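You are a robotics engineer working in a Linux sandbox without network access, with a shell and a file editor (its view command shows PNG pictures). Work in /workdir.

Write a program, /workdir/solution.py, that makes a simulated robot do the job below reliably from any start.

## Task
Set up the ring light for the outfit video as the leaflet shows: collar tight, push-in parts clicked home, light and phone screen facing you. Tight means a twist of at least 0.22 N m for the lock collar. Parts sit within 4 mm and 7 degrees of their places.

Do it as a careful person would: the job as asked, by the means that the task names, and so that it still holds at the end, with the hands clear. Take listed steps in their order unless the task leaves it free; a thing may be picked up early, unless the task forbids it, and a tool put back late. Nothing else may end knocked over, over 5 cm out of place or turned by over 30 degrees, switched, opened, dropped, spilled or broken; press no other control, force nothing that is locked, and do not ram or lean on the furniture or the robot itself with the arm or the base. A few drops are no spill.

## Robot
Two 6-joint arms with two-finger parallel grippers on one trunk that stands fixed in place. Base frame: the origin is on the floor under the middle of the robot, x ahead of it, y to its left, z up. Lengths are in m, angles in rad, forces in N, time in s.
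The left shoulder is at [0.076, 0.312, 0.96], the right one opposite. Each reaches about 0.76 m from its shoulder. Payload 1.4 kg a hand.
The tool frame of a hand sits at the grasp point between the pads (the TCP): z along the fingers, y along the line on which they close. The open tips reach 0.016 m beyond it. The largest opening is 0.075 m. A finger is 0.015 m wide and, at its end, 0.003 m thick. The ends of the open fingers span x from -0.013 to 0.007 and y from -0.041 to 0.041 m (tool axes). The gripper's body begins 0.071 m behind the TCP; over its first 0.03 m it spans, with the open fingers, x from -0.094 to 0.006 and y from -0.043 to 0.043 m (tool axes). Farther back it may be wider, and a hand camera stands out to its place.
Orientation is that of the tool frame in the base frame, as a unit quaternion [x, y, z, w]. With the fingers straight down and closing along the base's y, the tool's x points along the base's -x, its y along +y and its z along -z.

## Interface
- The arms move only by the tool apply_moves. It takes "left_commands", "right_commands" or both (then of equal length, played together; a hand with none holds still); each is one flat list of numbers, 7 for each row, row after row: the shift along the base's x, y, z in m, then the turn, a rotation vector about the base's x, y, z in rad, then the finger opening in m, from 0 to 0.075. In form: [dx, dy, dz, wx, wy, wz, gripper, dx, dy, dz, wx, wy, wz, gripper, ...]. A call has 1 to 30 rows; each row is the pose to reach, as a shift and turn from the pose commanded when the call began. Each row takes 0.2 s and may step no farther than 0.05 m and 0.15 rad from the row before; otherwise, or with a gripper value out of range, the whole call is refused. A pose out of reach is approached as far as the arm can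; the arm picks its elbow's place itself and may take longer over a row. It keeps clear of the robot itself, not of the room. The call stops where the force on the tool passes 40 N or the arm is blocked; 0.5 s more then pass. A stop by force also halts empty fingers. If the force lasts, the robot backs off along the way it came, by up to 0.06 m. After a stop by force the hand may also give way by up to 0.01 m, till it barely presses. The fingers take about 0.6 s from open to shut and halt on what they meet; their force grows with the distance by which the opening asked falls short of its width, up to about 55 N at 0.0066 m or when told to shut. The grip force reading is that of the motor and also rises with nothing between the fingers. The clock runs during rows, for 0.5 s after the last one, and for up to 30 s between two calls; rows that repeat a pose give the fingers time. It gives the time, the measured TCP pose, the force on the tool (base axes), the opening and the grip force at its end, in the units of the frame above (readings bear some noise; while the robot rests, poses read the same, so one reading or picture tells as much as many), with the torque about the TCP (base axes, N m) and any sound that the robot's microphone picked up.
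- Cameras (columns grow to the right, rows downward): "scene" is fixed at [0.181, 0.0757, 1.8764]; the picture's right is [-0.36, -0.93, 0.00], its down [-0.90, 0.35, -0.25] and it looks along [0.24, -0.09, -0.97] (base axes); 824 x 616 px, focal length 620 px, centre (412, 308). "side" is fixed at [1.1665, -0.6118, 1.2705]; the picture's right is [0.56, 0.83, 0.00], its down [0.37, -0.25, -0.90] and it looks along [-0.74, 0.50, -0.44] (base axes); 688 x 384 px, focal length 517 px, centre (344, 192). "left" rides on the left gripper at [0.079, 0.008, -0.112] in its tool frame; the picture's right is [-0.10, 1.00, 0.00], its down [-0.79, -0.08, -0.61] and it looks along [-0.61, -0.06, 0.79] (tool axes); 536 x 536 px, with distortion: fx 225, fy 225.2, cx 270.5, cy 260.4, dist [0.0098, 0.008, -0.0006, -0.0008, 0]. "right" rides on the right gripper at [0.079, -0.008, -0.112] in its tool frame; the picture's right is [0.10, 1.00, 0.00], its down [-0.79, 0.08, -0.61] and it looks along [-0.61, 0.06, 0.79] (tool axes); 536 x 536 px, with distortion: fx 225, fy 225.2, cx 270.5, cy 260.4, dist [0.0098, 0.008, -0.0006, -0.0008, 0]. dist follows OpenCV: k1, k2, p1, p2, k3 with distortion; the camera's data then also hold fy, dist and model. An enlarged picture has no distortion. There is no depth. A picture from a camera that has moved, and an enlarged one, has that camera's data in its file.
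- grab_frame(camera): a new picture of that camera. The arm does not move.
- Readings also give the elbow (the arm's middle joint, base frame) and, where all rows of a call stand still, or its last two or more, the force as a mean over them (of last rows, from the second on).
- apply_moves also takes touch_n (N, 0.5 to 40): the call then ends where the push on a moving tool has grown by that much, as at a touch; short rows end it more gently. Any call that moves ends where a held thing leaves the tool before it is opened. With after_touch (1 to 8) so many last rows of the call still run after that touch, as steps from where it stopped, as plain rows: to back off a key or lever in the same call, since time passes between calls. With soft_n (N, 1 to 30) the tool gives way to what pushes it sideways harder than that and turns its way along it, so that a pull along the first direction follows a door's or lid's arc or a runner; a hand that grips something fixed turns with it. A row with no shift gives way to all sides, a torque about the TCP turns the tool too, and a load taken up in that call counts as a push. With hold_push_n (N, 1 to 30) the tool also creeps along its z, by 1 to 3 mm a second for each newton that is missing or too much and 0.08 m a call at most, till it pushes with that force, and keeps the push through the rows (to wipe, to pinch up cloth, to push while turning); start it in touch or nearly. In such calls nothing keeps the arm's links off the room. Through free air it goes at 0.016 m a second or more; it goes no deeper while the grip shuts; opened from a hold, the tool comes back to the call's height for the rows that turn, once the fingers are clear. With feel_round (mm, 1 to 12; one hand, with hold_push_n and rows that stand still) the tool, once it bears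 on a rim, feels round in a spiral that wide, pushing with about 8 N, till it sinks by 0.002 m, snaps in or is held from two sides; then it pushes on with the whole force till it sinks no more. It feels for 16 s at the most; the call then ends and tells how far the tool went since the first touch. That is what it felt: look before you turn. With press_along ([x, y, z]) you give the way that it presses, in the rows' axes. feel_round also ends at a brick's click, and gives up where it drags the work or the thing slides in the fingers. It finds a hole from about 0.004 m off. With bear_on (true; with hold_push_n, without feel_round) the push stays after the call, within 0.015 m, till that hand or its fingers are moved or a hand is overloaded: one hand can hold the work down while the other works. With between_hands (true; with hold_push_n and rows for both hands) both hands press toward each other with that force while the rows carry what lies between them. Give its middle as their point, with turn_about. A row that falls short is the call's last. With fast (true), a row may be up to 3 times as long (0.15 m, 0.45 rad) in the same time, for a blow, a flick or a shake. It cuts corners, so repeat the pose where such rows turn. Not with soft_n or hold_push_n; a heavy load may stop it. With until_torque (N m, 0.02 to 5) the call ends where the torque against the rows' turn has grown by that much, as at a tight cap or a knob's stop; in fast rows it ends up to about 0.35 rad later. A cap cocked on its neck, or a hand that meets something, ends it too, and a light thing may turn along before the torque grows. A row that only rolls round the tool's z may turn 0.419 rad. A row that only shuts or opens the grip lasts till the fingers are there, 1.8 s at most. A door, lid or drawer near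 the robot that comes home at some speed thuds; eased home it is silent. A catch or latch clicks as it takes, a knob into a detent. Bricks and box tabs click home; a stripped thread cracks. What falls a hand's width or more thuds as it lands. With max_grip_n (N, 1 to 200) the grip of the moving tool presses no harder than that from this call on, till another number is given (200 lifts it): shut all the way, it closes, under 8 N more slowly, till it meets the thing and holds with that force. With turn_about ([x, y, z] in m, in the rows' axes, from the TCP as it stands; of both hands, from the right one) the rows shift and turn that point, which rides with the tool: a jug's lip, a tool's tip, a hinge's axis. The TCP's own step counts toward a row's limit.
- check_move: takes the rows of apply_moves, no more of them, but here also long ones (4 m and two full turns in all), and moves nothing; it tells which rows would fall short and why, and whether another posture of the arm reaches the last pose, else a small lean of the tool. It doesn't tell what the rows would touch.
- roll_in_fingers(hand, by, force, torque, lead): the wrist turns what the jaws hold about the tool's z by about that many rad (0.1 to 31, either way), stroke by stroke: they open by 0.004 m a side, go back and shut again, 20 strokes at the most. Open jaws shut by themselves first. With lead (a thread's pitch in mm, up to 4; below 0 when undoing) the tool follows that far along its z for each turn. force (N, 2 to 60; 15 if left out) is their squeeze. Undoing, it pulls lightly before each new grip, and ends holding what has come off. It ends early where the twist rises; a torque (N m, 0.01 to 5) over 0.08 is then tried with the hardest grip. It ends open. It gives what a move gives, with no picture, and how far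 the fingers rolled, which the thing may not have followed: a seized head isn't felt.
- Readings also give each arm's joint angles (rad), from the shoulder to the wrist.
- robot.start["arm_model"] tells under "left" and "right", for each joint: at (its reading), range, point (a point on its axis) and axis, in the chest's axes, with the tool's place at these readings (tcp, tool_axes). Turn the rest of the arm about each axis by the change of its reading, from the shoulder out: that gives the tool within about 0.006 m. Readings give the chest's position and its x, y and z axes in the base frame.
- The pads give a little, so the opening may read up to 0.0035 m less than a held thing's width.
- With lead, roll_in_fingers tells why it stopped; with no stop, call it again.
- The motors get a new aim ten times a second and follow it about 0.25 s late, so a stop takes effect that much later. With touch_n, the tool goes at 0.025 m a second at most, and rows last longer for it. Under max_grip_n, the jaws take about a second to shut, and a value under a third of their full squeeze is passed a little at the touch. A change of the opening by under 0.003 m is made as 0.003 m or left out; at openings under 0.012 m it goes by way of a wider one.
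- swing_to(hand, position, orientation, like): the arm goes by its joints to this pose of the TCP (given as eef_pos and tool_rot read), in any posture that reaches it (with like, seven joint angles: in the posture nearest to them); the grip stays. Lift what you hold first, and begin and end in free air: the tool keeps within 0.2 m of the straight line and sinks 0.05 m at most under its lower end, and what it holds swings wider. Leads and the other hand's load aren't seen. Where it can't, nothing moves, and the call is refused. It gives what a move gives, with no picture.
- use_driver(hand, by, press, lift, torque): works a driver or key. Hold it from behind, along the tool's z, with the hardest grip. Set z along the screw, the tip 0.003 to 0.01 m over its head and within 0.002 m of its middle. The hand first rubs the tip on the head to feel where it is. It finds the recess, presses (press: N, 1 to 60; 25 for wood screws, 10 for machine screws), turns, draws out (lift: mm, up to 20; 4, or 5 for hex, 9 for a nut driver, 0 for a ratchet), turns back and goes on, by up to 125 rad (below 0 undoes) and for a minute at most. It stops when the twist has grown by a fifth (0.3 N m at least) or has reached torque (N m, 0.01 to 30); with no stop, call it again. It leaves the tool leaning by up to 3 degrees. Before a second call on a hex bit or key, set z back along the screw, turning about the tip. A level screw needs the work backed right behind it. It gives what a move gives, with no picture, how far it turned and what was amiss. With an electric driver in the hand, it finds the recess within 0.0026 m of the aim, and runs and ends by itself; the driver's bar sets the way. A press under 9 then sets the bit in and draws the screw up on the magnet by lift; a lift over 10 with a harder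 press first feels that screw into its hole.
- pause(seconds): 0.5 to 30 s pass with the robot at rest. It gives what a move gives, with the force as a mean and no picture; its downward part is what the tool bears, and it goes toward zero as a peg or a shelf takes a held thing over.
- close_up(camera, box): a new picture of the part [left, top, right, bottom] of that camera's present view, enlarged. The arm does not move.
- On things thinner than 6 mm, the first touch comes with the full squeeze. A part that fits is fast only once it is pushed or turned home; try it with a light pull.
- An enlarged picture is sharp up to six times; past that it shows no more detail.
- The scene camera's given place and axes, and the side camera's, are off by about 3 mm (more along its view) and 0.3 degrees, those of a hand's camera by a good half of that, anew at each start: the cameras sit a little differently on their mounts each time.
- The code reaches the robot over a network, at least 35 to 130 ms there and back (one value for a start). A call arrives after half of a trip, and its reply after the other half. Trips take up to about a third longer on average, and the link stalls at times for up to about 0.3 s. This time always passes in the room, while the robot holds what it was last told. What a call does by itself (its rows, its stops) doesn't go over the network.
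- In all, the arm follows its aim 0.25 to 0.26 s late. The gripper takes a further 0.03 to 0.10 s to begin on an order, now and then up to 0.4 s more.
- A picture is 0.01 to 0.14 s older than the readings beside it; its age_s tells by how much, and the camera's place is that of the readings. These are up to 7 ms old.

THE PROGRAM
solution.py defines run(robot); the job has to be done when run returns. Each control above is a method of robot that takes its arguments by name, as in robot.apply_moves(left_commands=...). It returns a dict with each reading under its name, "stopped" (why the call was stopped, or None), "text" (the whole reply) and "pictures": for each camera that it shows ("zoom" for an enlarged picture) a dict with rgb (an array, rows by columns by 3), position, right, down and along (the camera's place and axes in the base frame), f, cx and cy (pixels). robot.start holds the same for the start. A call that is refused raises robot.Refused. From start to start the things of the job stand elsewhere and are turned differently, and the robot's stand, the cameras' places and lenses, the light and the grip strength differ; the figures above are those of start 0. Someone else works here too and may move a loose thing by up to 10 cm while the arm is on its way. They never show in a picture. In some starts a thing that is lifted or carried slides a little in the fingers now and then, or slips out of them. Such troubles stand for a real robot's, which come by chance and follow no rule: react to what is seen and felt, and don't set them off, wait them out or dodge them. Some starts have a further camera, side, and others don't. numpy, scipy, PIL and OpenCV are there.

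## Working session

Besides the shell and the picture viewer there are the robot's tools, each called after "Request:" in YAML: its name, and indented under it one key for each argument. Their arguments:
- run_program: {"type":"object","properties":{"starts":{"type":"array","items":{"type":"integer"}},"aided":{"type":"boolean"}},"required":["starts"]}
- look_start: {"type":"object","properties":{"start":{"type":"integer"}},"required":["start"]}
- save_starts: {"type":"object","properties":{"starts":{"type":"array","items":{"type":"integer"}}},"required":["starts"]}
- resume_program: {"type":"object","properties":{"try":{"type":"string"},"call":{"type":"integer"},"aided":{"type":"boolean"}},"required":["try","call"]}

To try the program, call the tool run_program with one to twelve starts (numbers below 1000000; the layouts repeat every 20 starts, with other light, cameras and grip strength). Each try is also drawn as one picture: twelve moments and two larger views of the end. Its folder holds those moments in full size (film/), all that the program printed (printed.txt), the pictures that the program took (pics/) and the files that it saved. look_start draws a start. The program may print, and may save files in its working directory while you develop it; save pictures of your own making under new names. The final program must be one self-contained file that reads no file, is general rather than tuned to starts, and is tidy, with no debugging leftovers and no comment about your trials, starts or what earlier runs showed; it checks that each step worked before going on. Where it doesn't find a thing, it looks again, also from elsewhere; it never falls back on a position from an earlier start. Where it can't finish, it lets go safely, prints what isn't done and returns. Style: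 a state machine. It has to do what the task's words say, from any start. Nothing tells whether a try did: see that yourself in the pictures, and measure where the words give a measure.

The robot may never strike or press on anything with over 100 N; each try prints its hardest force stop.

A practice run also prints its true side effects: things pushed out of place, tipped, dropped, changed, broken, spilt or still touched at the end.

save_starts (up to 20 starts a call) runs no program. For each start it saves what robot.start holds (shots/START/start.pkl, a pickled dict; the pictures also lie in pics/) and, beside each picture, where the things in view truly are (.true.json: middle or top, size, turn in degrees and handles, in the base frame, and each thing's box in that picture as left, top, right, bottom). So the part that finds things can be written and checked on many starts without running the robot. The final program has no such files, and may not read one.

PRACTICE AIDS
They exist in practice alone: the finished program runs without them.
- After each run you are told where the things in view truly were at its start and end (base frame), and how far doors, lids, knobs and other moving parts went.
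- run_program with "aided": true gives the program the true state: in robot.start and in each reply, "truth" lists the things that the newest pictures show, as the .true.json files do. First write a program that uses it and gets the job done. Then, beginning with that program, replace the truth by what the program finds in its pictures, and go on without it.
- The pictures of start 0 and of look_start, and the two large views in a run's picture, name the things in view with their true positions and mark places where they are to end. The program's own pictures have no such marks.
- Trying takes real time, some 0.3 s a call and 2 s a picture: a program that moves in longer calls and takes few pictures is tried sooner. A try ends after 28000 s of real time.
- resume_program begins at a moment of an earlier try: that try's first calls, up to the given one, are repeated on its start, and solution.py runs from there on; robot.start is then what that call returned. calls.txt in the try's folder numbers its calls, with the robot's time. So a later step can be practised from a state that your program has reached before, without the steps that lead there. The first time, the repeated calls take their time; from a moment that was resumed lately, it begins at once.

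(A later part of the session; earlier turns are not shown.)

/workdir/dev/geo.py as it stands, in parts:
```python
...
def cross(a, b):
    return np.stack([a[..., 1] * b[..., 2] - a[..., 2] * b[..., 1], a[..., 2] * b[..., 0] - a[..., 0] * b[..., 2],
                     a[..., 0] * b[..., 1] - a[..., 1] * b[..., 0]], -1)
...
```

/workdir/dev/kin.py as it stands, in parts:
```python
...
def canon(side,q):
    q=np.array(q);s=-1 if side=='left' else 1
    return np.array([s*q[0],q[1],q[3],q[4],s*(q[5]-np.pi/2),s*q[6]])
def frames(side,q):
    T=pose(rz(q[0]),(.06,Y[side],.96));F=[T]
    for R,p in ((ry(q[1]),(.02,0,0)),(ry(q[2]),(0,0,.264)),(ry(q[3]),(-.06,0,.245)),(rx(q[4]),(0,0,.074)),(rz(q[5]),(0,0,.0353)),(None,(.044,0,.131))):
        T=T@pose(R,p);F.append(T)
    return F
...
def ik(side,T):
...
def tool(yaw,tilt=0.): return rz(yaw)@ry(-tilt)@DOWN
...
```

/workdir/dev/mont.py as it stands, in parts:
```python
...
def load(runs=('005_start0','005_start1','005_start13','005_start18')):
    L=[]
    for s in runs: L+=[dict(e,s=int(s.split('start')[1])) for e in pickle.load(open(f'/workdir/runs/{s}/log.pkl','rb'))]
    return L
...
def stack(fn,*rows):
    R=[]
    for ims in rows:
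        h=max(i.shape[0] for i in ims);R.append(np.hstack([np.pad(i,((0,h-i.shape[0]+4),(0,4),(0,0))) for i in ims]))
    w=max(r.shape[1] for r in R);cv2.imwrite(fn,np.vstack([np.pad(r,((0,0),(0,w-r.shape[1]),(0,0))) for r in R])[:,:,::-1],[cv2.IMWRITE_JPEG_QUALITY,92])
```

Request:
run_program:
  starts: [0]

```text
start 0: the program ran to its end; ended at 82 s after 47 calls; force stops 0; side effects: none; picture: runs/007_start0/film.png
truly, at the start (base frame, m): light stand base middle [0.545, 0.0, 0.793], turned -90.0 degrees; shutter remote middle [0.517, -0.205, 0.755], turned 151.0 degrees; crossbar middle [0.411, 0.218, 0.749], turned -97.0 degrees; phone middle [0.485, 0.345, 0.8], turned -90.0 degrees; battery pack middle [0.351, -0.205, 0.742], turned -176.0 degrees; battery pack middle [0.424, -0.313, 0.742], turned 6.0 degrees; dimmer knob middle [0.473, -0.453, 0.729], turned 111.0 degrees; lock collar middle [0.576, -0.414, 0.737], turned 168.0 degrees; ring light middle [0.605, 0.3, 0.82], turned -90.0 degrees; phone cradle middle [0.486, 0.215, 0.768], turned -90.0 degrees; microphone middle [0.654, -0.147, 0.74], turned -107.0 degrees; microphone windshield middle [0.587, -0.35, 0.747], turned -20.0 degrees; floral shorts middle [0.459, 0.569, 0.754], its own corners (two of the hem, then the upper outer ends) [[0.449, 0.523, 0.721], [0.578, 0.532, 0.721], [0.578, 0.636, 0.725], [0.429, 0.662, 0.722]], the middle of its top edge [0.535, 0.589, 0.721], 18% lying open
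truly, at the end (base frame, m): light stand base middle [0.545, 0.0, 0.793], turned -90.0 degrees; shutter remote middle [0.517, -0.205, 0.755], turned 151.0 degrees; crossbar middle [0.411, 0.219, 0.749], turned -97.0 degrees; phone middle [0.485, 0.345, 0.8], turned -90.0 degrees; battery pack middle [0.351, -0.205, 0.742], turned -176.0 degrees; battery pack middle [0.424, -0.313, 0.742], turned 6.0 degrees; dimmer knob middle [0.473, -0.453, 0.729], turned 111.0 degrees; lock collar middle [0.576, -0.414, 0.737], turned 168.0 degrees; ring light middle [0.605, 0.3, 0.82], turned -90.0 degrees; phone cradle middle [0.486, 0.215, 0.768], turned -90.0 degrees; microphone middle [0.653, -0.147, 0.74], turned 163.0 degrees; microphone windshield middle [0.592, -0.35, 0.747], turned -2.0 degrees; beige felt board middle [0.505, 0.0, 0.731], turned -90.0 degrees; floral shorts middle [0.459, 0.569, 0.754], its own corners (two of the hem, then the upper outer ends) [[0.449, 0.523, 0.721], [0.578, 0.532, 0.721], [0.578, 0.636, 0.725], [0.429, 0.662, 0.722]], the middle of its top edge [0.535, 0.589, 0.721], 18% lying open; leaflet middle [0.805, 0.034, 0.853], turned -85.0 degrees
 0.000 t=40.0 real 2.3 pos [ 0.4043 -0.0559  0.7446] err mm [10.6  8.4  1.6] deg [ 1.78 -1.9   0.15] F [3.1, 1.4, -1.3] w 0.0 None []
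dz 0.030 t=42.0 real 1.8 pos [ 0.3923 -0.0645  0.7678] err mm [-1.4 -0.2 -5.2] deg [0.01 0.52 0.25] F [0.8, 0.3, -1.5] w 0.0 None []
dz 0.015 t=47.1 real 1.1 pos [ 0.4062 -0.0664  0.7638] err mm [1.1 1.1 6.6] deg [-0.59 -0.7  -0.08] F [-0.6, -0.3, -0.1] w 0.0 None []
dz 0.000 t=48.7 real 1.3 pos [ 0.4051 -0.0667  0.7476] err mm [-0.   0.8  5.4] deg [-0.73 -0.25 -0.06] F [-1.5, -0.8, 0.5] w 0.0 None []
dz -0.015 t=50.3 real 1.6 pos [ 0.4056 -0.066   0.745 ] err mm [ 0.5  1.5 17.8] deg [-0.1   0.05 -0.4 ] F [-4.8, -2.8, 5.9] w 0.0 None []
dz -0.030 t=51.9 real 1.5 pos [ 0.4052 -0.0651  0.7442] err mm [ 0.1  2.4 32. ] deg [ 1.02  1.22 -0.99] F [-4.0, -2.5, 9.9] w 0.0 None []
dz -0.045 t=53.5 real 1.9 pos [ 0.4052 -0.0653  0.7435] err mm [ 0.1  2.2 46.3] deg [ 1.64  2.56 -1.9 ] F [-4.3, -3.9, 15.4] w 0.0 None []
dz -0.060 t=55.1 real 1.8 pos [ 0.4054 -0.0652  0.7425] err mm [ 0.3  2.3 60.3] deg [ 2.63  4.03 -2.78] F [-2.5, -6.1, 18.8] w 0.0 None []
dz -0.045 t=56.6 real 1.7 pos [ 0.4054 -0.0654  0.7433] err mm [ 0.3  2.1 46.1] deg [ 2.53  4.   -2.77] F [5.6, -3.3, 14.2] w 0.0 None []
dz -0.030 t=58.2 real 2.0 pos [ 0.4054 -0.0655  0.7439] err mm [ 0.3  2.  31.7] deg [ 2.81  3.44 -2.73] F [5.9, -2.3, 9.5] w 0.0 None []
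dz 0.000 t=60.2 real 1.8 pos [ 0.4037 -0.0653  0.7459] err mm [-1.4  2.2  3.7] deg [ 1.39  1.89 -1.57] F [3.8, 0.3, 0.6] w 0.0 None []
dz 0.030 t=62.2 real 2.0 pos [ 0.4033 -0.0652  0.7666] err mm [-1.8  2.3 -5.6] deg [ 0.55  1.15 -0.85] F [3.2, 0.2, -1.5] w 0.0 None []
above t=64.1 real 1.3 pos [ 0.3951 -0.0637  0.7798] err mm [-1.  -1.  -4.5] deg [0.02 0.8  0.51] F [4.9, 2.9, -2.1] w 0.0 None []
touch t=65.6 real 1.1 pos [ 0.3963 -0.0636  0.7739] err mm [ 0.2 -0.9 69.6] deg [0.17 0.37 0.38] F [-0.6, 0.9, -0.9] w 0.0 stopped in row 3 (right hand): the force on the tool changed by as much as was asked; the commanded pose now lies on the row's line, as far along as the tool got []

still [0.3962, -0.0636, 0.7739] [0.5, 0.0, -0.8]
up 40 [0.392, -0.0653, 0.8077] [-0.3, -1.1, -2.5]
down 30 [0.4005, -0.0591, 0.7956] [0.4, 0.5, 1.0]
hold 5 72.4 [0.3993, -0.06, 0.7478] [0.3, -0.4, 1.2] None  []
hold 15 76.0 [0.3989, -0.0595, 0.7441] [-5.3, -4.1, 16.3] None  []
hold 25 79.6 [0.3988, -0.0594, 0.7432] [-8.4, -6.6, 25.6] None  []
up 40 [0.3991, -0.0594, 0.7455] [3.6, 0.7, 3.6]
up 40 [0.3923, -0.0647, 0.7707] [1.0, 0.4, -2.7]
```

```bash
cd /workdir/dev; cat > t1.py <<'E'
from mont import *
np.set_printoptions(precision=2,suppress=True,linewidth=170)
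def jac(h,q):
    F=frames(h,q);p=F[-1][:3,3];ax=[F[j][:3,k] for j,k in enumerate((2,1,1,1,0,2))]
    return np.array([np.r_[np.cross(a,p-F[j][:3,3]),a] for j,a in enumerate(ax)]).T
D=pickle.load(open('../runs/007_start0/press.pkl','rb'))
E=[];Tq=[]
for tag,h,C,r in D[:-1]:
    q=canon(h,r[h+'_joint angles']);qc=ik(h,C)
    if qc is None: continue
    t=-jac(h,q).T@np.r_[r[h+'_ft_force'],r[h+'_ft_torque']];E.append(qc-q);Tq.append(t)
    print(tag,((qc-q)*1e3).round(),t,r[h+'_ft_force'])
E=np.array(E);Tq=np.array(Tq)
print(' | '.join('K %.1f b %.2f r %.2f'%(*np.polyfit(E[:,j],Tq[:,j],1),np.corrcoef(E[:,j],Tq[:,j])[0,1]) for j in range(6)))
E
python t1.py
```

```text
('up', 0) [  4.   9.  21. -17.   5.   6.] [ 0.26  1.54  1.73  0.83 -0.04 -0.02] [3.6, 1.9, 2.2]
('press', 0, 0.015) [  2.  13.  10. -11.   5.   4.] [ 0.14  0.13  0.34  0.23 -0.03  0.02] [1.2, 0.4, -0.1]
('press', 0, 0) [ 0. 13.  7. -7.  5.  4.] [ 0.38  0.43 -0.04 -0.3  -0.14  0.05] [-0.1, -1.2, 1.6]
('press', 0, -0.015) [ -1.  31.  11. -28.   5.   3.] [-0.26  1.8   0.3  -0.68  0.14 -0.02] [-2.0, -0.7, 5.5]
('press', 0, -0.03) [ -1.  63.  12. -63.   5.   3.] [ 0.42  3.42  0.18 -1.74 -0.17  0.08] [-3.5, -3.8, 11.4]
('press', 0, -0.045) [ -1.  93.  14. -98.   4.   3.] [-0.04  5.48  0.93 -2.13  0.08 -0.01] [-4.7, -3.2, 16.9]
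('press', 0, -0.06) [  -1.  118.   28. -148.    4.    3.] [ 0.4   8.19  2.24 -2.34 -0.1   0.08] [-3.7, -3.9, 23.4]
('press', 0, -0.045) [  -1.   83.   35. -117.    4.    3.] [ 0.11  7.03  3.1  -0.88  0.01  0.04] [0.3, -0.2, 17.8]
('press', 0, -0.03) [ -1.  55.  29. -78.   4.   3.] [-0.09  5.11  2.74 -0.16  0.05 -0.03] [1.4, 1.3, 12.0]
('press', 0, 0) [ 0. -8. 23. -7.  5.  4.] [-0.25  1.48  1.78  0.93  0.12 -0.03] [3.2, 3.0, 1.5]
('press', 0, 0.03) [  0. -26.  -5.   6.   5.   4.] [-0.15 -0.35 -0.13  0.09  0.07 -0.02] [-0.2, 0.3, -1.0]
('up', 1) [  3.   5.  20. -15.   8.   1.] [ 0.39  1.12  1.01  0.35 -0.17  0.03] [1.4, -0.1, 2.6]
('press', 1, 0.015) [  1.   3.  20. -15.   8.   1.] [ 0.18  0.54  0.65  0.29 -0.06 -0.01] [1.1, 0.3, 0.9]
('press', 1, 0) [  1.   6.  15. -15.   8.   1.] [-0.05  0.47  0.59  0.27  0.06 -0.02] [0.8, 0.7, 0.7]
('press', 1, -0.015) [  3.  36.  12. -17.   8.   1.] [-0.02  2.13  0.58 -0.01  0.04 -0.01] [-1.9, -1.3, 6.7]
('press', 1, -0.03) [ 1. 69. 11. -5.  6. -1.] [-0.09  5.25  0.25 -0.59  0.07 -0.03] [-8.1, -5.5, 18.3]
('press', 1, -0.045) [ 1. 94. 10. 34.  6. -1.] [ 0.12  6.34  1.26  0.12  0.   -0.02] [-7.0, -5.3, 19.7]
('press', 1, -0.06) [  1. 108.  13.  92.   6.  -1.] [-0.24  7.44  1.61  0.6   0.15 -0.05] [-8.6, -5.5, 21.8]
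('press', 1, -0.045) [  1.  59.  24. 135.   6.  -1.] [ 0.26  4.95  2.37  1.12 -0.1  -0.01] [-1.7, -1.8, 12.1]
('press', 1, -0.03) [  1.  20.  30. 133.   6.  -1.] [-0.19  2.39  2.47  1.26  0.1  -0.06] [2.5, 2.3, 3.5]
('press', 1, 0) [  1. -15.  15.  42.   6.   1.] [ 0.25  0.29  1.2   0.74 -0.07  0.03] [3.1, 1.4, -1.3]
('press', 1, 0.03) [  1. -14.   1.   6.   8.   1.] [ 0.07 -0.37  0.03  0.13  0.02 -0.  ] [0.8, 0.3, -1.5]
('up', 2) [ -5.  24.  -7.   2. -13.  -9.] [-0.4   0.79  0.47 -0.02  0.27 -0.11] [0.2, 1.3, 1.8]
('press', 2, 0.015) [ -5.  20.  -4.  -4. -13. -11.] [-0.04 -0.22 -0.28 -0.18 -0.09 -0.03] [-0.6, -0.3, -0.1]
('press', 2, 0) [ -5.  15.  -4.  -6. -13. -11.] [-0.07 -0.23 -0.55 -0.46 -0.03 -0.06] [-1.5, -0.8, 0.5]
('press', 2, -0.015) [ -1.  38.  -1. -35.   1. -11.] [-0.21  1.07 -0.96 -1.62  0.24 -0.14] [-4.8, -2.8, 5.9]
('press', 2, -0.03) [  6.  62.   1. -70.  25. -13.] [-0.15  2.87 -0.02 -1.67  0.68 -0.18] [-4.0, -2.5, 9.9]
('press', 2, -0.045) [  14.   84.    7. -112.   48.  -18.] [ 0.3   4.84  0.54 -2.25  0.95 -0.32] [-4.3, -3.9, 15.4]
('press', 2, -0.06) [  23.  101.   16. -158.   70.  -18.] [ 1.48  6.42  1.38 -2.28  0.97 -0.27] [-2.5, -6.1, 18.8]
('press', 2, -0.045) [  23.   64.   30. -133.   70.  -18.] [ 2.4   6.43  3.38 -0.27  0.67 -0.12] [5.6, -3.3, 14.2]
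('press', 2, -0.03) [ 23.  38.  25. -91.  70. -18.] [ 2.16  4.62  2.81  0.14  0.49 -0.09] [5.9, -2.3, 9.5]
('press', 2, 0) [  9.  -5.   7. -13.  37. -18.] [ 0.84  0.97  1.23  0.66  0.03 -0.01] [3.8, 0.3, 0.6]
('press', 2, 0.03) [  2. -18.  -2.  12.  18. -14.] [ 0.74  0.03  0.76  0.77 -0.14  0.07] [3.2, 0.2, -1.5]
K 76.1 b 0.05 r 0.87 | K 61.1 b 0.50 r 0.92 | K 83.8 b -0.05 r 0.87 | K 11.4 b 0.00 r 0.76 | K 10.3 b -0.01 r 0.76 | K 7.3 b -0.01 r 0.66
```

```bash
cd /workdir/dev; cat > t1.py <<'E'
from mont import *
L=load(('006_start0',))
G=[e for e in L if e['name'] in('grip','arm')]
print([(e['name'],e['r']['right_width']) for e in G])
ims=[(255*(e['pic']['rgb']/255.)**.55).astype('u1') for e in G]
stack('../v/a.jpg',ims[:2],ims[4:6] if len(ims)>5 else ims[2:4])
E
python t1.py
```

```text
[('grip', 0.0749), ('arm', 0.0749), ('grip', 0.0201), ('arm', 0.0201), ('grip', 0.0749), ('arm', 0.0749), ('grip', 0.0), ('arm', 0.0)]
```

View /workdir/v/a.jpg

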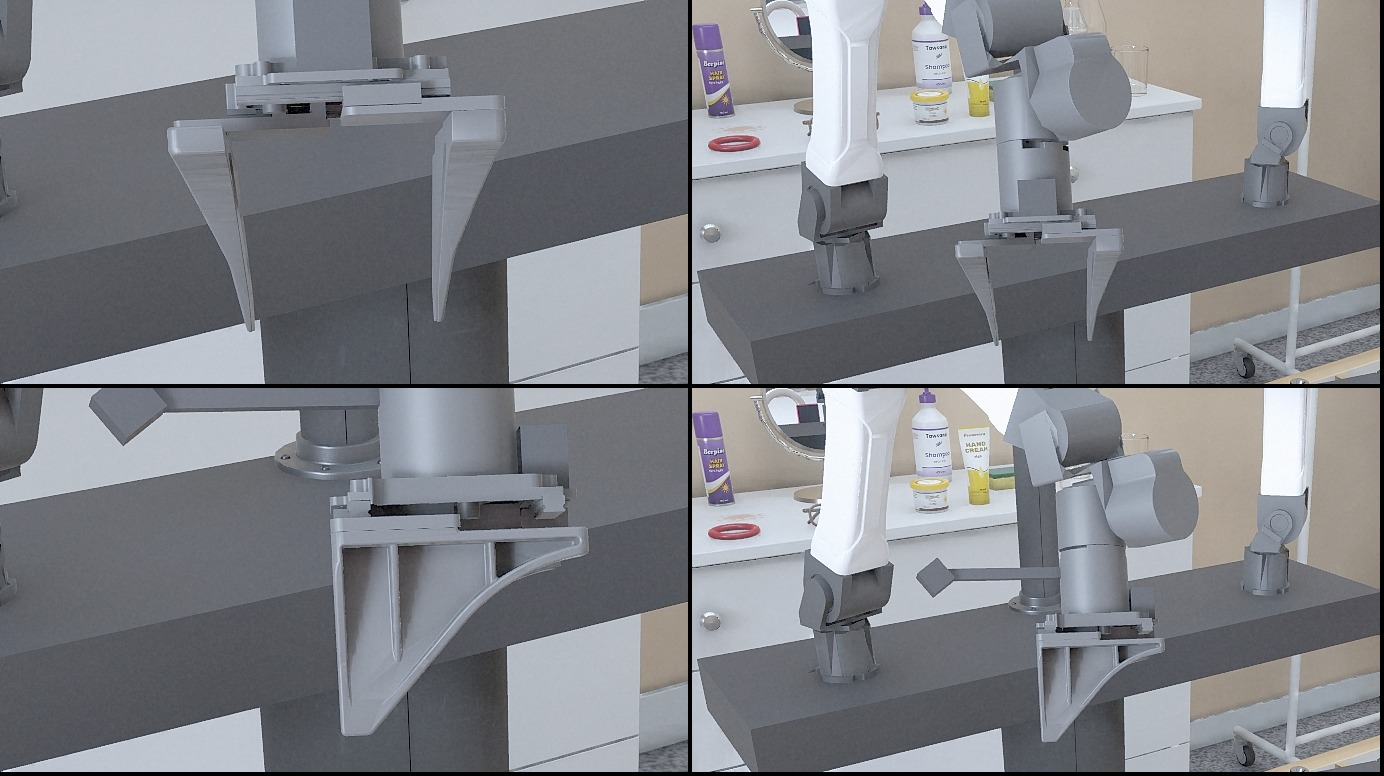

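```bash
mkdir -p /workdir/src; cd /workdir
cat > src/a_math.py <<'E'
"""Assemble the ring light stand as its leaflet shows.

Every part has a small solid model. Its edges are fitted to the camera pictures, and one Kalman filter turns the fits
into the places of the parts and the errors of the arms and cameras. A planner picks grips (setting a part down and
taking it anew where one grip will not do), the soft joints are driven with their friction and stiffness allowed for,
and a state machine goes through the leaflet, checking each step before the next.
"""
import itertools
from dataclasses import dataclass
from functools import cached_property

import cv2
import numpy as np
from scipy.spatial import ConvexHull
from scipy.spatial.transform import Rotation

cv2.setNumThreads(1)

PI = np.pi
MM = 1e-3
UP = np.array([0., 0., 1.])
ORIGIN = np.zeros(3)


class Setback(Exception):
    """A step did not work out; the state machine looks again and retries."""


# ---------------------------------------------------------------------------------------------------------------------
# Poses (4 x 4 matrices, or stacks of them) and twists (shift, then rotation vector)

def norm(v):
    return np.linalg.norm(v, axis=-1)


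def unit(v):
    return v / (norm(v)[..., None] + 1e-12)


def cross(a, b):
    return np.stack([a[..., i] * b[..., j] - a[..., j] * b[..., i] for i, j in ((1, 2), (2, 0), (0, 1))], -1)


def skew(v):
    return np.array([[0, -v[2], v[1]], [v[2], 0, -v[0]], [-v[1], v[0], 0]])


def shift(v):
    T = np.zeros(np.shape(v)[:-1] + (4, 4)) + np.eye(4)
    T[..., :3, 3] = v
    return T


def turn(axis, angle):
    T = np.zeros(np.shape(angle) + (4, 4)) + np.eye(4)
    i, j = (axis + 1) % 3, (axis + 2) % 3
    T[..., i, i] = T[..., j, j] = np.cos(angle)
    T[..., j, i] = np.sin(angle)
    T[..., i, j] = -T[..., j, i]
    return T


def inv(T):
    back = np.zeros_like(T) + np.eye(4)
    back[..., :3, :3] = np.swapaxes(T[..., :3, :3], -1, -2)
    back[..., :3, 3] = -np.einsum('...ij,...j->...i', back[..., :3, :3], T[..., :3, 3])
    return back


def apply(T, points):
    return points @ np.swapaxes(T[..., :3, :3], -1, -2) + (T[:3, 3] if T.ndim == 2 else T[..., None, :3, 3])


def twist(x, about=ORIGIN):
    T = np.eye(4)
    T[:3, :3] = cv2.Rodrigues(np.array(x[3:], float))[0]
    T[:3, 3] = about + x[:3] - T[:3, :3] @ about
    return T


def untwist(T, about=ORIGIN):
    return np.r_[apply(T, about) - about, Rotation.from_matrix(T[:3, :3]).as_rotvec()]


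def difference(goal, T):
    """The twist about T's origin that takes T to goal."""
    return untwist(goal @ inv(T), T[:3, 3])


def adjoint(T):
    A = np.zeros((6, 6))
    A[:3, :3] = A[3:, 3:] = T[:3, :3]
    A[:3, 3:] = skew(T[:3, 3]) @ T[:3, :3]
    return A


def raised(T, height):
    return shift(np.multiply.outer(height, UP)) @ T


def heading(T):
    return np.arctan2(T[..., 1, 0], T[..., 0, 0])


# ---------------------------------------------------------------------------------------------------------------------
# Arm kinematics

JOINT_AXES = (2, 1, 1, 1, 0, 2)
JOINT_PLACES = shift(np.array([[0, 0, 0], [20, 0, 0], [0, 0, 264], [-60, 0, 245], [0, 0, 74], [0, 0, 35.3]]) * MM)
TOOL_PLACE = shift([.044, 0, .131])
LOWEST = np.array([-2.58, -1.535, .035, -1.535, -1.535, -2.059])
HIGHEST = np.array([2.58, 2.059, 3.054, 1.535, 1.535, 2.059])
STIFFNESS = np.array([80., 80., 80., 10., 10., 10.])
DEAD_BAND = np.array([4., 14., 9., 8., 8., 6.]) * MM


def link_poses(shoulder, q):
    """Poses of the six links and of the tool."""
    poses = [shift(shoulder)]
    for k, axis in enumerate(JOINT_AXES):
        poses.append(poses[-1] @ JOINT_PLACES[k] @ turn(axis, q[..., k]))
    return poses[1:] + [poses[-1] @ TOOL_PLACE]


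def joint_twists(shoulder, q):
    """Columns: the tool's twist about the origin for each joint."""
    links = link_poses(shoulder, q)
    axes = np.stack([T[..., :3, axis] for T, axis in zip(links, JOINT_AXES)], -2)
    places = np.stack([T[..., :3, 3] for T in links[:6]], -2)
    return np.swapaxes(np.concatenate([cross(places, axes), axes], -1), -1, -2)


def joint_angles(shoulder, T):
    """Joint angles that give the tool these poses; past its reach the elbow's angle comes out under its limit."""
    x, z = T[..., :3, 0], T[..., :3, 2]
    wrist = T[..., :3, 3] - .044 * x - .1663 * z - shoulder
    q1 = np.arctan2(wrist[..., 1], wrist[..., 0])
    c, s = np.cos(q1), np.sin(q1)
    (x_out, x_side), (z_out, z_side) = ((c * v[..., 0] + s * v[..., 1], c * v[..., 1] - s * v[..., 0]) for v in (x, z))
    q5 = -np.arcsin(np.clip(z_side, -1, 1))
    pitch = (np.arctan2(z_out, z[..., 2]) + 1) % (2 * PI) - 1
    c, s = np.cos(pitch), np.sin(pitch)
    q6 = np.arctan2(np.cos(q5) * x_side + np.sin(q5) * (s * x_out + c * x[..., 2]), c * x_out - s * x[..., 2])
    out, up = np.hypot(wrist[..., 0], wrist[..., 1]) - .02 - .074 * s, wrist[..., 2] - .074 * c
    upper, fore = .264, np.hypot(.06, .245)
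    cosine = (out ** 2 + up ** 2 - upper ** 2 - fore ** 2) / (2 * upper * fore)
    bend = np.where(cosine < 1, np.arccos(np.clip(cosine, -1, 1)), -1.)
    q2 = np.arctan2(out, up) - np.arctan2(fore * np.sin(bend), upper + fore * np.cos(bend))
    q3 = bend + np.arctan2(.06, .245)
    return np.stack([q1, q2, q3, pitch - q2 - q3, q5, q6], -1)


def strain(q):
    """Cost of a posture: it grows toward the joints' limits and the stretched elbow, and is endless at them."""
    room = np.minimum(q - LOWEST, HIGHEST - q)
    cost = ((np.maximum(.3 - room, 0) / .2) ** 2).sum(-1) + (np.maximum(1. - q[..., 2], 0) / .25) ** 2
    cost += .1 * q[..., 5] ** 2 + .3 * q[..., 4] ** 4
    return np.where((room.min(-1) > .04) & (q[..., 2] > .42), cost, np.inf)
E
cat > src/b_shapes.py <<'E'
# ---------------------------------------------------------------------------------------------------------------------
# Solid models (sizes in mm where they are given, in m once built)

class Loft:
    """A round or rounded rectangular section drawn along z; the profile lists (height, inset or None for the axis)."""

    def __init__(self, colour, section, profile, at=(0, 0, 0), tipped=False, crease=24):
        circular = np.isscalar(section)
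        half_x, half_y, radius = (section,) * 3 if circular else section
        if circular:
            steps = 12 if radius > 40 else 7 if radius > 6 else 4
        else:
            steps = 4 if radius > 2.6 else 2 if radius > .9 else 1
        share = np.arange(steps + (not circular)) / steps
        quarter = np.repeat(np.arange(4), len(share))
        angle = (quarter + np.tile(share, 4)) * PI / 2
        signs = np.array([[1, 1], [-1, 1], [-1, -1], [1, -1]])[quarter]
        rings = np.zeros((len(profile), len(angle), 3))
        for ring, (height, inset) in zip(rings, profile):
            ring[:, 2] = height
            if inset is not None:
                corner = max(radius - inset, .15)
                ring[:, :2] = signs * (np.array([half_x, half_y]) - inset - corner)
                ring[:, :2] += corner * np.c_[np.cos(angle), np.sin(angle)]
        self.colour = colour
        self.frame = shift(np.array(at) * MM) @ turn(0, PI / 2 * tipped)
        self.local = rings.reshape(-1, 3) * MM
        self.vertices = V = apply(self.frame, self.local)
        n, m = len(angle), len(profile)
        i, j = np.divmod(np.arange((m - 1) * n), n)
        after = (j + 1) % n
        self.faces = F = np.c_[i * n + j, i * n + after, (i + 1) * n + after, (i + 1) * n + j]
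        self.normals = unit(cross(V[F[:, 2]] - V[F[:, 0]], V[F[:, 3]] - V[F[:, 1]]) * 1e6)
        below = np.where(i > 0, i - 1, m - 2 if profile[0] == profile[-1] else 0) * n + j
        edges = np.r_[F[:, [0, 1]], F[:, [1, 2]]]
        real = norm(V[edges[:, 0]] - V[edges[:, 1]]) > 1e-6
        self.edges = edges[real]
        self.sides = np.r_[np.c_[i * n + j, below], np.c_[i * n + j, i * n + after]][real]
        bend = self.normals[self.sides].prod(1).sum(1)
        self.sharp = (bend < np.cos(np.radians(crease))) & ((np.arange(len(edges)) < len(F))[real] | (radius < 2.6))

    def prism(self):
        """Corners of the eight-sided prism round it."""
        (x, y, high), low = self.local.max(0), self.local[:, 2].min()
        cut = max(x + y - self.local[:, :2].sum(1).max(), 1e-4)
        outline = [(a * u, b * v) for a in (-1, 1) for b in (-1, 1) for u, v in ((x - cut, y), (x, y - cut))]
        return apply(self.frame, np.array([(u, v, z) for u, v in outline for z in (low, high)]))


def surface_points(quads, spacing):
    """Points spread over four-cornered faces, one to a cell of the given size."""
    points = []
    for a, b, c, d in quads:
        u, v = (np.linspace(0, 1, 2 + int(max(norm(e), norm(f)) / spacing)) for e, f in ((b - a, c - d), (d - a, c - b)))
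        u, v = u[:, None, None], v[None, :, None]
        points.append(((1 - v) * (a + u * (b - a)) + v * (d + u * (c - d))).reshape(-1, 3))
    points = np.concatenate(points)
    points = points[np.argsort(-norm(points - points.mean(0)))]
    return points[np.unique(np.round(points / spacing * 1.3), axis=0, return_index=True)[1]]


class Hulls:
    """Convex pieces fixed to one frame, for clearance and for what they hide."""

    def __init__(self, *pieces):
        self.pieces = pieces
        self.corners = np.concatenate(pieces)
        self.low, self.high = self.corners.min(0), self.corners.max(0)
        planes = [np.unique(ConvexHull(piece).equations.round(5) + 0., axis=0) for piece in pieces]
        most = max(map(len, planes))
        self.planes = np.stack([p[np.arange(most) % len(p)] for p in planes], 1).astype('f4')

    def heights(self, points):
        flat = self.planes.reshape(-1, 4)
        return (flat[:, :3] @ points.T.astype('f4') + flat[:, 3:]).reshape(*self.planes.shape[:2], -1)

    def gap(self, T, points, enough):
        """Least distance to the points (below zero inside), up to enough."""
        middle = apply(T, (self.low + self.high) / 2)
        half = abs(T[:3, :3]) @ (self.high - self.low) / 2 + enough
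        for axis in (1, 2, 0):
            points = points[abs(points[:, axis] - middle[axis]) < half[axis]]
        return self.heights(apply(inv(T), points)).max(0).min(initial=enough)

    def hides(self, T, eye, points):
        heights = self.heights(apply(inv(T), np.r_[[eye], points]))
        start, fall = heights[..., :1], heights[..., :1] - heights[..., 1:]
        meets = start / np.where(fall == 0, 1e-9, fall)
        enters = np.where(fall >= 0, meets, 0).max(0).clip(0)
        leaves = np.where(fall < 0, meets, 1).min(0).clip(None, .997)
        return (enters < leaves).any(0)

    @cached_property
    def cloud(self):
        triangles = np.concatenate([piece[ConvexHull(piece).simplices] for piece in self.pieces])
        return surface_points(triangles[:, [0, 1, 2, 2]], .016)


class Shape:
    """Lofts joined into one body."""

    def __init__(self, *lofts):
        self.lofts = lofts
        self.first_vertex = np.cumsum([0] + [len(loft.vertices) for loft in lofts])
        self.first_face = np.cumsum([0] + [len(loft.faces) for loft in lofts])
        self.vertices = np.concatenate([loft.vertices for loft in lofts])
        self.normals = np.concatenate([loft.normals for loft in lofts])
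        self.sharp = np.concatenate([loft.sharp for loft in lofts])
        self.faces = np.concatenate([loft.faces + n for loft, n in zip(lofts, self.first_vertex)])
        self.edges = np.concatenate([loft.edges + n for loft, n in zip(lofts, self.first_vertex)])
        self.sides = np.concatenate([loft.sides + n for loft, n in zip(lofts, self.first_face)])
        self.offsets = (self.normals * self.vertices[self.faces[:, 0]]).sum(1)
        self.low, self.high = self.vertices.min(0), self.vertices.max(0)
        self.middle = (self.low + self.high) / 2
        self.radius = norm(self.vertices - self.middle).max()

    @cached_property
    def hulls(self):
        return Hulls(*[loft.prism() for loft in self.lofts if np.ptp(loft.local[:, 2]) > MM])

    @cached_property
    def cloud(self):
        return surface_points(self.vertices[self.faces], .005 if self.radius < .1 else .007)

    def cast(self, eye, points):
        """For the rays from eye to the points: the share of the way to the first hit (or inf), and the loft hit."""
        rays = points - eye
        first, hit = np.full(len(rays), np.inf), np.full(len(rays), -1)
        depth = self.offsets - self.normals @ eye
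        ways, corners = unit(rays), self.vertices - eye
        for k in range(len(self.lofts)):
            toward = unit(corners[self.first_vertex[k]:self.first_vertex[k + 1]])
            axis = unit(toward.mean(0))
            cone = (toward @ axis).min()
            near = np.flatnonzero(ways @ axis >= (cone - 1e-7 if cone > 0 else -1))
            front = self.first_face[k] + np.flatnonzero(depth[self.first_face[k]:self.first_face[k + 1]] < 0)
            if len(near) and len(front):
                quads = corners[self.faces[front]]
                walls = cross(np.roll(quads, -1, 1), quads)
                ray, face = np.nonzero(np.logical_and.reduce([rays[near] @ walls[:, n].T >= -1e-14 for n in range(4)]))
                ray, face = near[ray], front[face]
                share = depth[face] / np.minimum((rays[ray] * self.normals[face]).sum(1), -1e-12)
                np.minimum.at(first, ray, share)
                hit[ray[share <= first[ray]]] = k
        return first, hit

    def hides(self, T, eye, points):
        back = inv(T)
        return self.cast(apply(back, eye), apply(back, points))[0] < 1 - 2 * MM / norm(points - eye)


def solid(low, high, foot=None, head=None):
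    """Profile of a block, with a chamfer (inset, height) at its foot or head."""
    lower = [(low, foot[0]), (low + foot[1], 0)] if foot else [(low, 0)]
    upper = [(high - head[1], 0), (high, head[0])] if head else [(high, 0)]
    return [(low, None), *lower, *upper, (high, None)]


def tube(low, high, wall):
    return [(low, 0), (high, 0), (high, wall), (low, wall), (low, 0)]


def box(x, y, z):
    return np.array(list(itertools.product(x, y, z))) * MM


def rod(axis, ends, centre, radius):
    """Corners of an eight-sided rod along a coordinate axis."""
    angles = (np.arange(8) + .5) * PI / 4
    ring = np.array(centre) + radius * 1.05 * np.c_[np.cos(angles), np.sin(angles)]
    return np.concatenate([np.insert(ring, axis, end, 1) for end in ends]) * MM


# ---------------------------------------------------------------------------------------------------------------------
# The robot's own body

BLADE = np.array([(x, y, z) for z, back, thick in ((16.5, -8, 3.2), (-40, -62, 15)) for x in (6, back) for y in (0, thick)])
FINGER = (BLADE * MM, box((-66, 6), (0, 22), (-67, -40)), box((-101, -66), (0, 22), (-67, -47)))
PALM = (box((-96, 7), (-46, 46), (-91, -67)), rod(2, (-195, -91), (-44, 0), 30), box((-95, -70), (-14, 14), (-115, -91)))
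CAMERA_STALK = box((-15, 72), (-12, 12), (-125, -113))
CAMERA_CASE = np.array([(x, y, z) for x, z in ((68, -120), (86, -102), (104, -120), (86, -138)) for y in (-21, 21)]) * MM
LIMBS = {1: Hulls(box((-36, 36), (-38, 38), (30, 295))),
         2: Hulls(box((-92, -28), (-36, 36), (40, 275))),
         3: Hulls(rod(0, (-100, 0), (0, 74), 35), box((-85, 35), (-36, 36), (-30, 45)))}
STAND = Hulls(box((-150, 150), (-430, 430), (-160, -62)))
_hands = {}


def hand_hulls(opening, camera=True):
    """The gripper in the tool frame."""
    key = round(opening / MM), camera
    if key not in _hands:
        fingers = [(piece + [0, key[0] * MM / 2, 0]) * [1, side, 1] for piece in FINGER for side in (-1, 1)]
        _hands[key] = Hulls(*fingers, *PALM, *([CAMERA_STALK, CAMERA_CASE] if camera else []))
    return _hands[key]


# ---------------------------------------------------------------------------------------------------------------------
# The parts. Each has its origin under its middle and its front toward -y, as it stands in the finished stand.

OPEN = .075
PAD = np.array([-.001, 0, 0])


@dataclass
class Hold:
    """Grips that close along one axis of a part ('round': along any radius) on one spot, at any pitch."""
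    axis: str
    spot: tuple
    width: float
    cost: float = 0.


@dataclass(eq=False)
class Kind:
    shape: Shape
    turns: int = 1
    holds: tuple = ()
    rests: tuple = ((0, 0, 1),)
    mass: float = .03
    squeeze: float = 50.

    @cached_property
    def symmetries(self):
        return turn(2, np.arange(self.turns) * 2 * PI / self.turns)

    @property
    def round(self):
        return self.turns > 4

    @cached_property
    def grips(self):
        """Tool poses in the part's frame that the part itself leaves free, with their widths and costs."""
        found = []
        closings = {'x': turn(2, np.array([-PI / 2, PI / 2])), 'y': turn(2, np.array([0, PI])),
                    'z': turn(0, np.array([-PI / 2, PI / 2])), 'round': turn(2, np.arange(12) * PI / 6)}
        pitches = turn(1, np.radians(np.arange(0, 360, 10)))
        for hold in self.holds:
            width = hold.width * MM
            hand = hand_hulls(min(width + .014, OPEN))
            needed = min(.004, (OPEN - width) / 2 - .001)
            for closing, pitch, (depth, cost) in itertools.product(closings[hold.axis], pitches, GRIP_DEPTHS):
                T = shift(np.array(hold.spot) * MM) @ closing @ pitch @ shift(-PAD - depth * UP)
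                if hand.gap(T, self.shape.cloud, .005) > needed:
                    found.append((T, width, hold.cost + cost))
        return tuple(map(np.array, zip(*found)))


GRIP_DEPTHS = ((.001, 0.), (.006, .15), (.0105, .6))
SIDES = ((1, 0, 0), (-1, 0, 0), (0, 1, 0), (0, -1, 0))
FLAT = ((0, 0, 1), (0, 0, -1))
POST = (0, 45, 0)
BAYS = ((-92, -36, 0), (-24, -36, 0))
PIN = (42, -36, 0)
DOCK = (98, -36, 0)
SOCKET = 135.6

BASE = Kind(Shape(
    Loft('white', (130, 75, 12), solid(0, 15, head=(2.5, 3)), crease=55),
    *[Loft('black', (23.6, 28.6, 3), tube(15, 25, 1.3), bay) for bay in BAYS],
    *[Loft('gold', (2, 8, .2), solid(15, 15.3), np.add(bay, (x, 0, 0))) for bay in BAYS for x in (-8, 8)],
    Loft('steel', 2.8, solid(15, 27), PIN),
    Loft('black', (19.6, 10.6, 5), tube(15, 30.6, 1.3), DOCK),
    Loft('copper', (13, 13, 2), [(15, None), (15, -4.3), (25, 0), (73.2, 0), (73.2, None)], POST),
    Loft('copper', (9.25, 9.25, .5), solid(73.2, 85, head=(1.8, 3)), POST, crease=50),
    Loft('steel', 7.5, solid(85, 109), POST),
    Loft('steel', (4.6, 4.6, .5), solid(109, 129, head=(1.5, 3)), POST, crease=50)),
    holds=(Hold('x', (0, 45, 55), 26), Hold('y', (0, 45, 55), 26)), mass=.5)
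BATTERY = Kind(Shape(
    Loft('blue', (20, 25, 2), solid(0, 25.3, (1.5, 2), (1.5, 2.3)), crease=50),
    Loft('white', (12, 17, .2), tube(25.3, 25.4, 1.27)),
    Loft('white', (7.3, 2.85, .2), solid(25.3, 25.4))),
    2, (Hold('x', (0, 0, 18), 40), Hold('y', (0, 0, 18), 50), Hold('x', (0, 0, 12), 40, .5), Hold('y', (0, 0, 12), 50, .5)),
    FLAT + SIDES)
REMOTE = Kind(Shape(
    Loft('yellow', (16, 7, 3.3), solid(0, 52, (1.7, 1.9), (2.1, 4.1)), crease=50),
    Loft('black', 8, solid(7, 7.5), (0, 0, 34), tipped=True)),
    1, (Hold('x', (0, 0, 38), 32), Hold('x', (0, 0, 26), 32, .3), Hold('x', (0, 0, 12), 32, 1), Hold('z', (0, 0, 26), 52, 1)),
    FLAT + SIDES)
KNOB = Kind(Shape(
    Loft('copper', 13, [(12, None), (12, 10), (0, 10), (0, 0), (14.9, 0), (19, .94), (19, None)], crease=50)),
    24, (Hold('round', (0, 0, 10), 26), Hold('z', (0, 0, 9.5), 19, 1)), FLAT + SIDES[:1])
COLLAR = Kind(Shape(
    Loft('copper', 19, [(0, 10.7), (0, 1), (1, 0), (15, 0), (16, 1), (16, 10.7), (0, 10.7)], crease=40)),
    24, (Hold('round', (0, 0, 9), 38), Hold('z', (0, 0, 8), 16, 1)), FLAT + SIDES[:1])
MICROPHONE = Kind(Shape(
    Loft('steel', 4, solid(0, 14.2, (1.4, 2)), crease=50),
    Loft('grey', 11, solid(14.2, 46, (2, 2)), crease=50),
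    Loft('grey', 10, solid(46, 78, head=(3.1, 4.9)), crease=50)),
    24, (Hold('round', (0, 0, 36), 22), Hold('round', (0, 0, 60), 20, .3)), SIDES[:1])
WINDSHIELD = Kind(Shape(
    Loft('red', 18, [(30, None), (30, 7), (3, 7), (0, 5.1), (0, 2.1), (3, 0), (30.3, 0), (38.2, 2), (44, 9.4), (44, None)],
         crease=50)),
    24, (Hold('round', (0, 0, 22), 36),), FLAT[:1] + SIDES[:1], .005, 12.)
CROSSBAR = Kind(Shape(
    Loft('dark', (16, 16, 6), tube(0, 11.4, 6)),
    *[Loft('dark', (67.5, 13.46, 1), solid(0, 11.4), (x, 0, 0)) for x in (-83.5, 83.5)],
    Loft('copper', (11.27, 11.27, 4.5), tube(11.4, 26, 3), (-SOCKET, 0, 0)),
    Loft('steel', 10.27, tube(11.4, 26, 4.5), (SOCKET, 0, 0))),
    1, (Hold('y', (0, 0, 6), 32), Hold('y', (-30, 0, 6), 27, 2), Hold('y', (30, 0, 6), 27, 2)), FLAT + SIDES[2:], .1)
CRADLE = Kind(Shape(
    Loft('white', (6, 6, .5), solid(0, 15.3, (1.2, 2)), crease=50),
    Loft('white', (39.8, 8.6, 1), solid(15.3, 17.6)),
    Loft('white', (39.9, 8.7, 4), tube(17.6, 40.4, 1.9)),
    Loft('white', (13.84, 1.67, 1), solid(40.4, 78), (0, 7.47, 0))),
    1, (Hold('y', (0, 0, 30), 17.4), Hold('x', (0, 7.47, 58), 27.7, 1)), SIDES[2:])
RING = Kind(Shape(
    Loft('black', 80, [(-8.15, 25), (-8.15, 0), (5.23, 0), (5.23, 25), (-8.15, 25)], (0, 0, 103), tipped=True),
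    Loft('white', 80, [(5.23, 25), (5.23, 0), (10.44, 2), (10.44, 23), (5.23, 25)], (0, 0, 103), tipped=True, crease=50),
    Loft('black', (9, 9, 3), tube(0, 17, 3.7)),
    Loft('black', (11, 9, 1), solid(17, 26))),
    1, (Hold('z', (0, 0, 170.5), 25), Hold('y', (0, -1, 170.5), 18.6)), SIDES[2:], .1)
PHONE = Kind(Shape(
    Loft('pink', (35, 4, 2.5), solid(0, 142, (1.5, 2), (1.5, 3)), crease=50),
    Loft('black', (33.1, 67.1, .3), solid(4, 4.2), (0, 0, 71.1), tipped=True)),
    1, (Hold('y', (0, 0, 122), 8), Hold('x', (0, 0, 115), 70, 2), Hold('x', (0, 0, 71), 70, 2)), SIDES[2:], .15)

BOARD_HEIGHT = .009
BOARD = Kind(Shape(
    Loft('felt', (440, 165, .5), solid(-9, 0)),
    Loft('wood', (42.5, 11, 4), tube(0, 14, 4), (-345, -20, 0)),
    Loft('wood', (14, 10, 4), tube(0, 14, 4), (-215, -20, 0)),
    *[Loft('wood', (7, 25, .5), solid(0, 8), (x, -120, 0)) for x in (-365, -185)],
    Loft('wood', 12, tube(0, 14, 7), (215, 75, 0)),
    Loft('wood', (22, 12.5, 4), tube(0, 14, 4), (365, -25, 0))))
E
```

```text
(no output)
```

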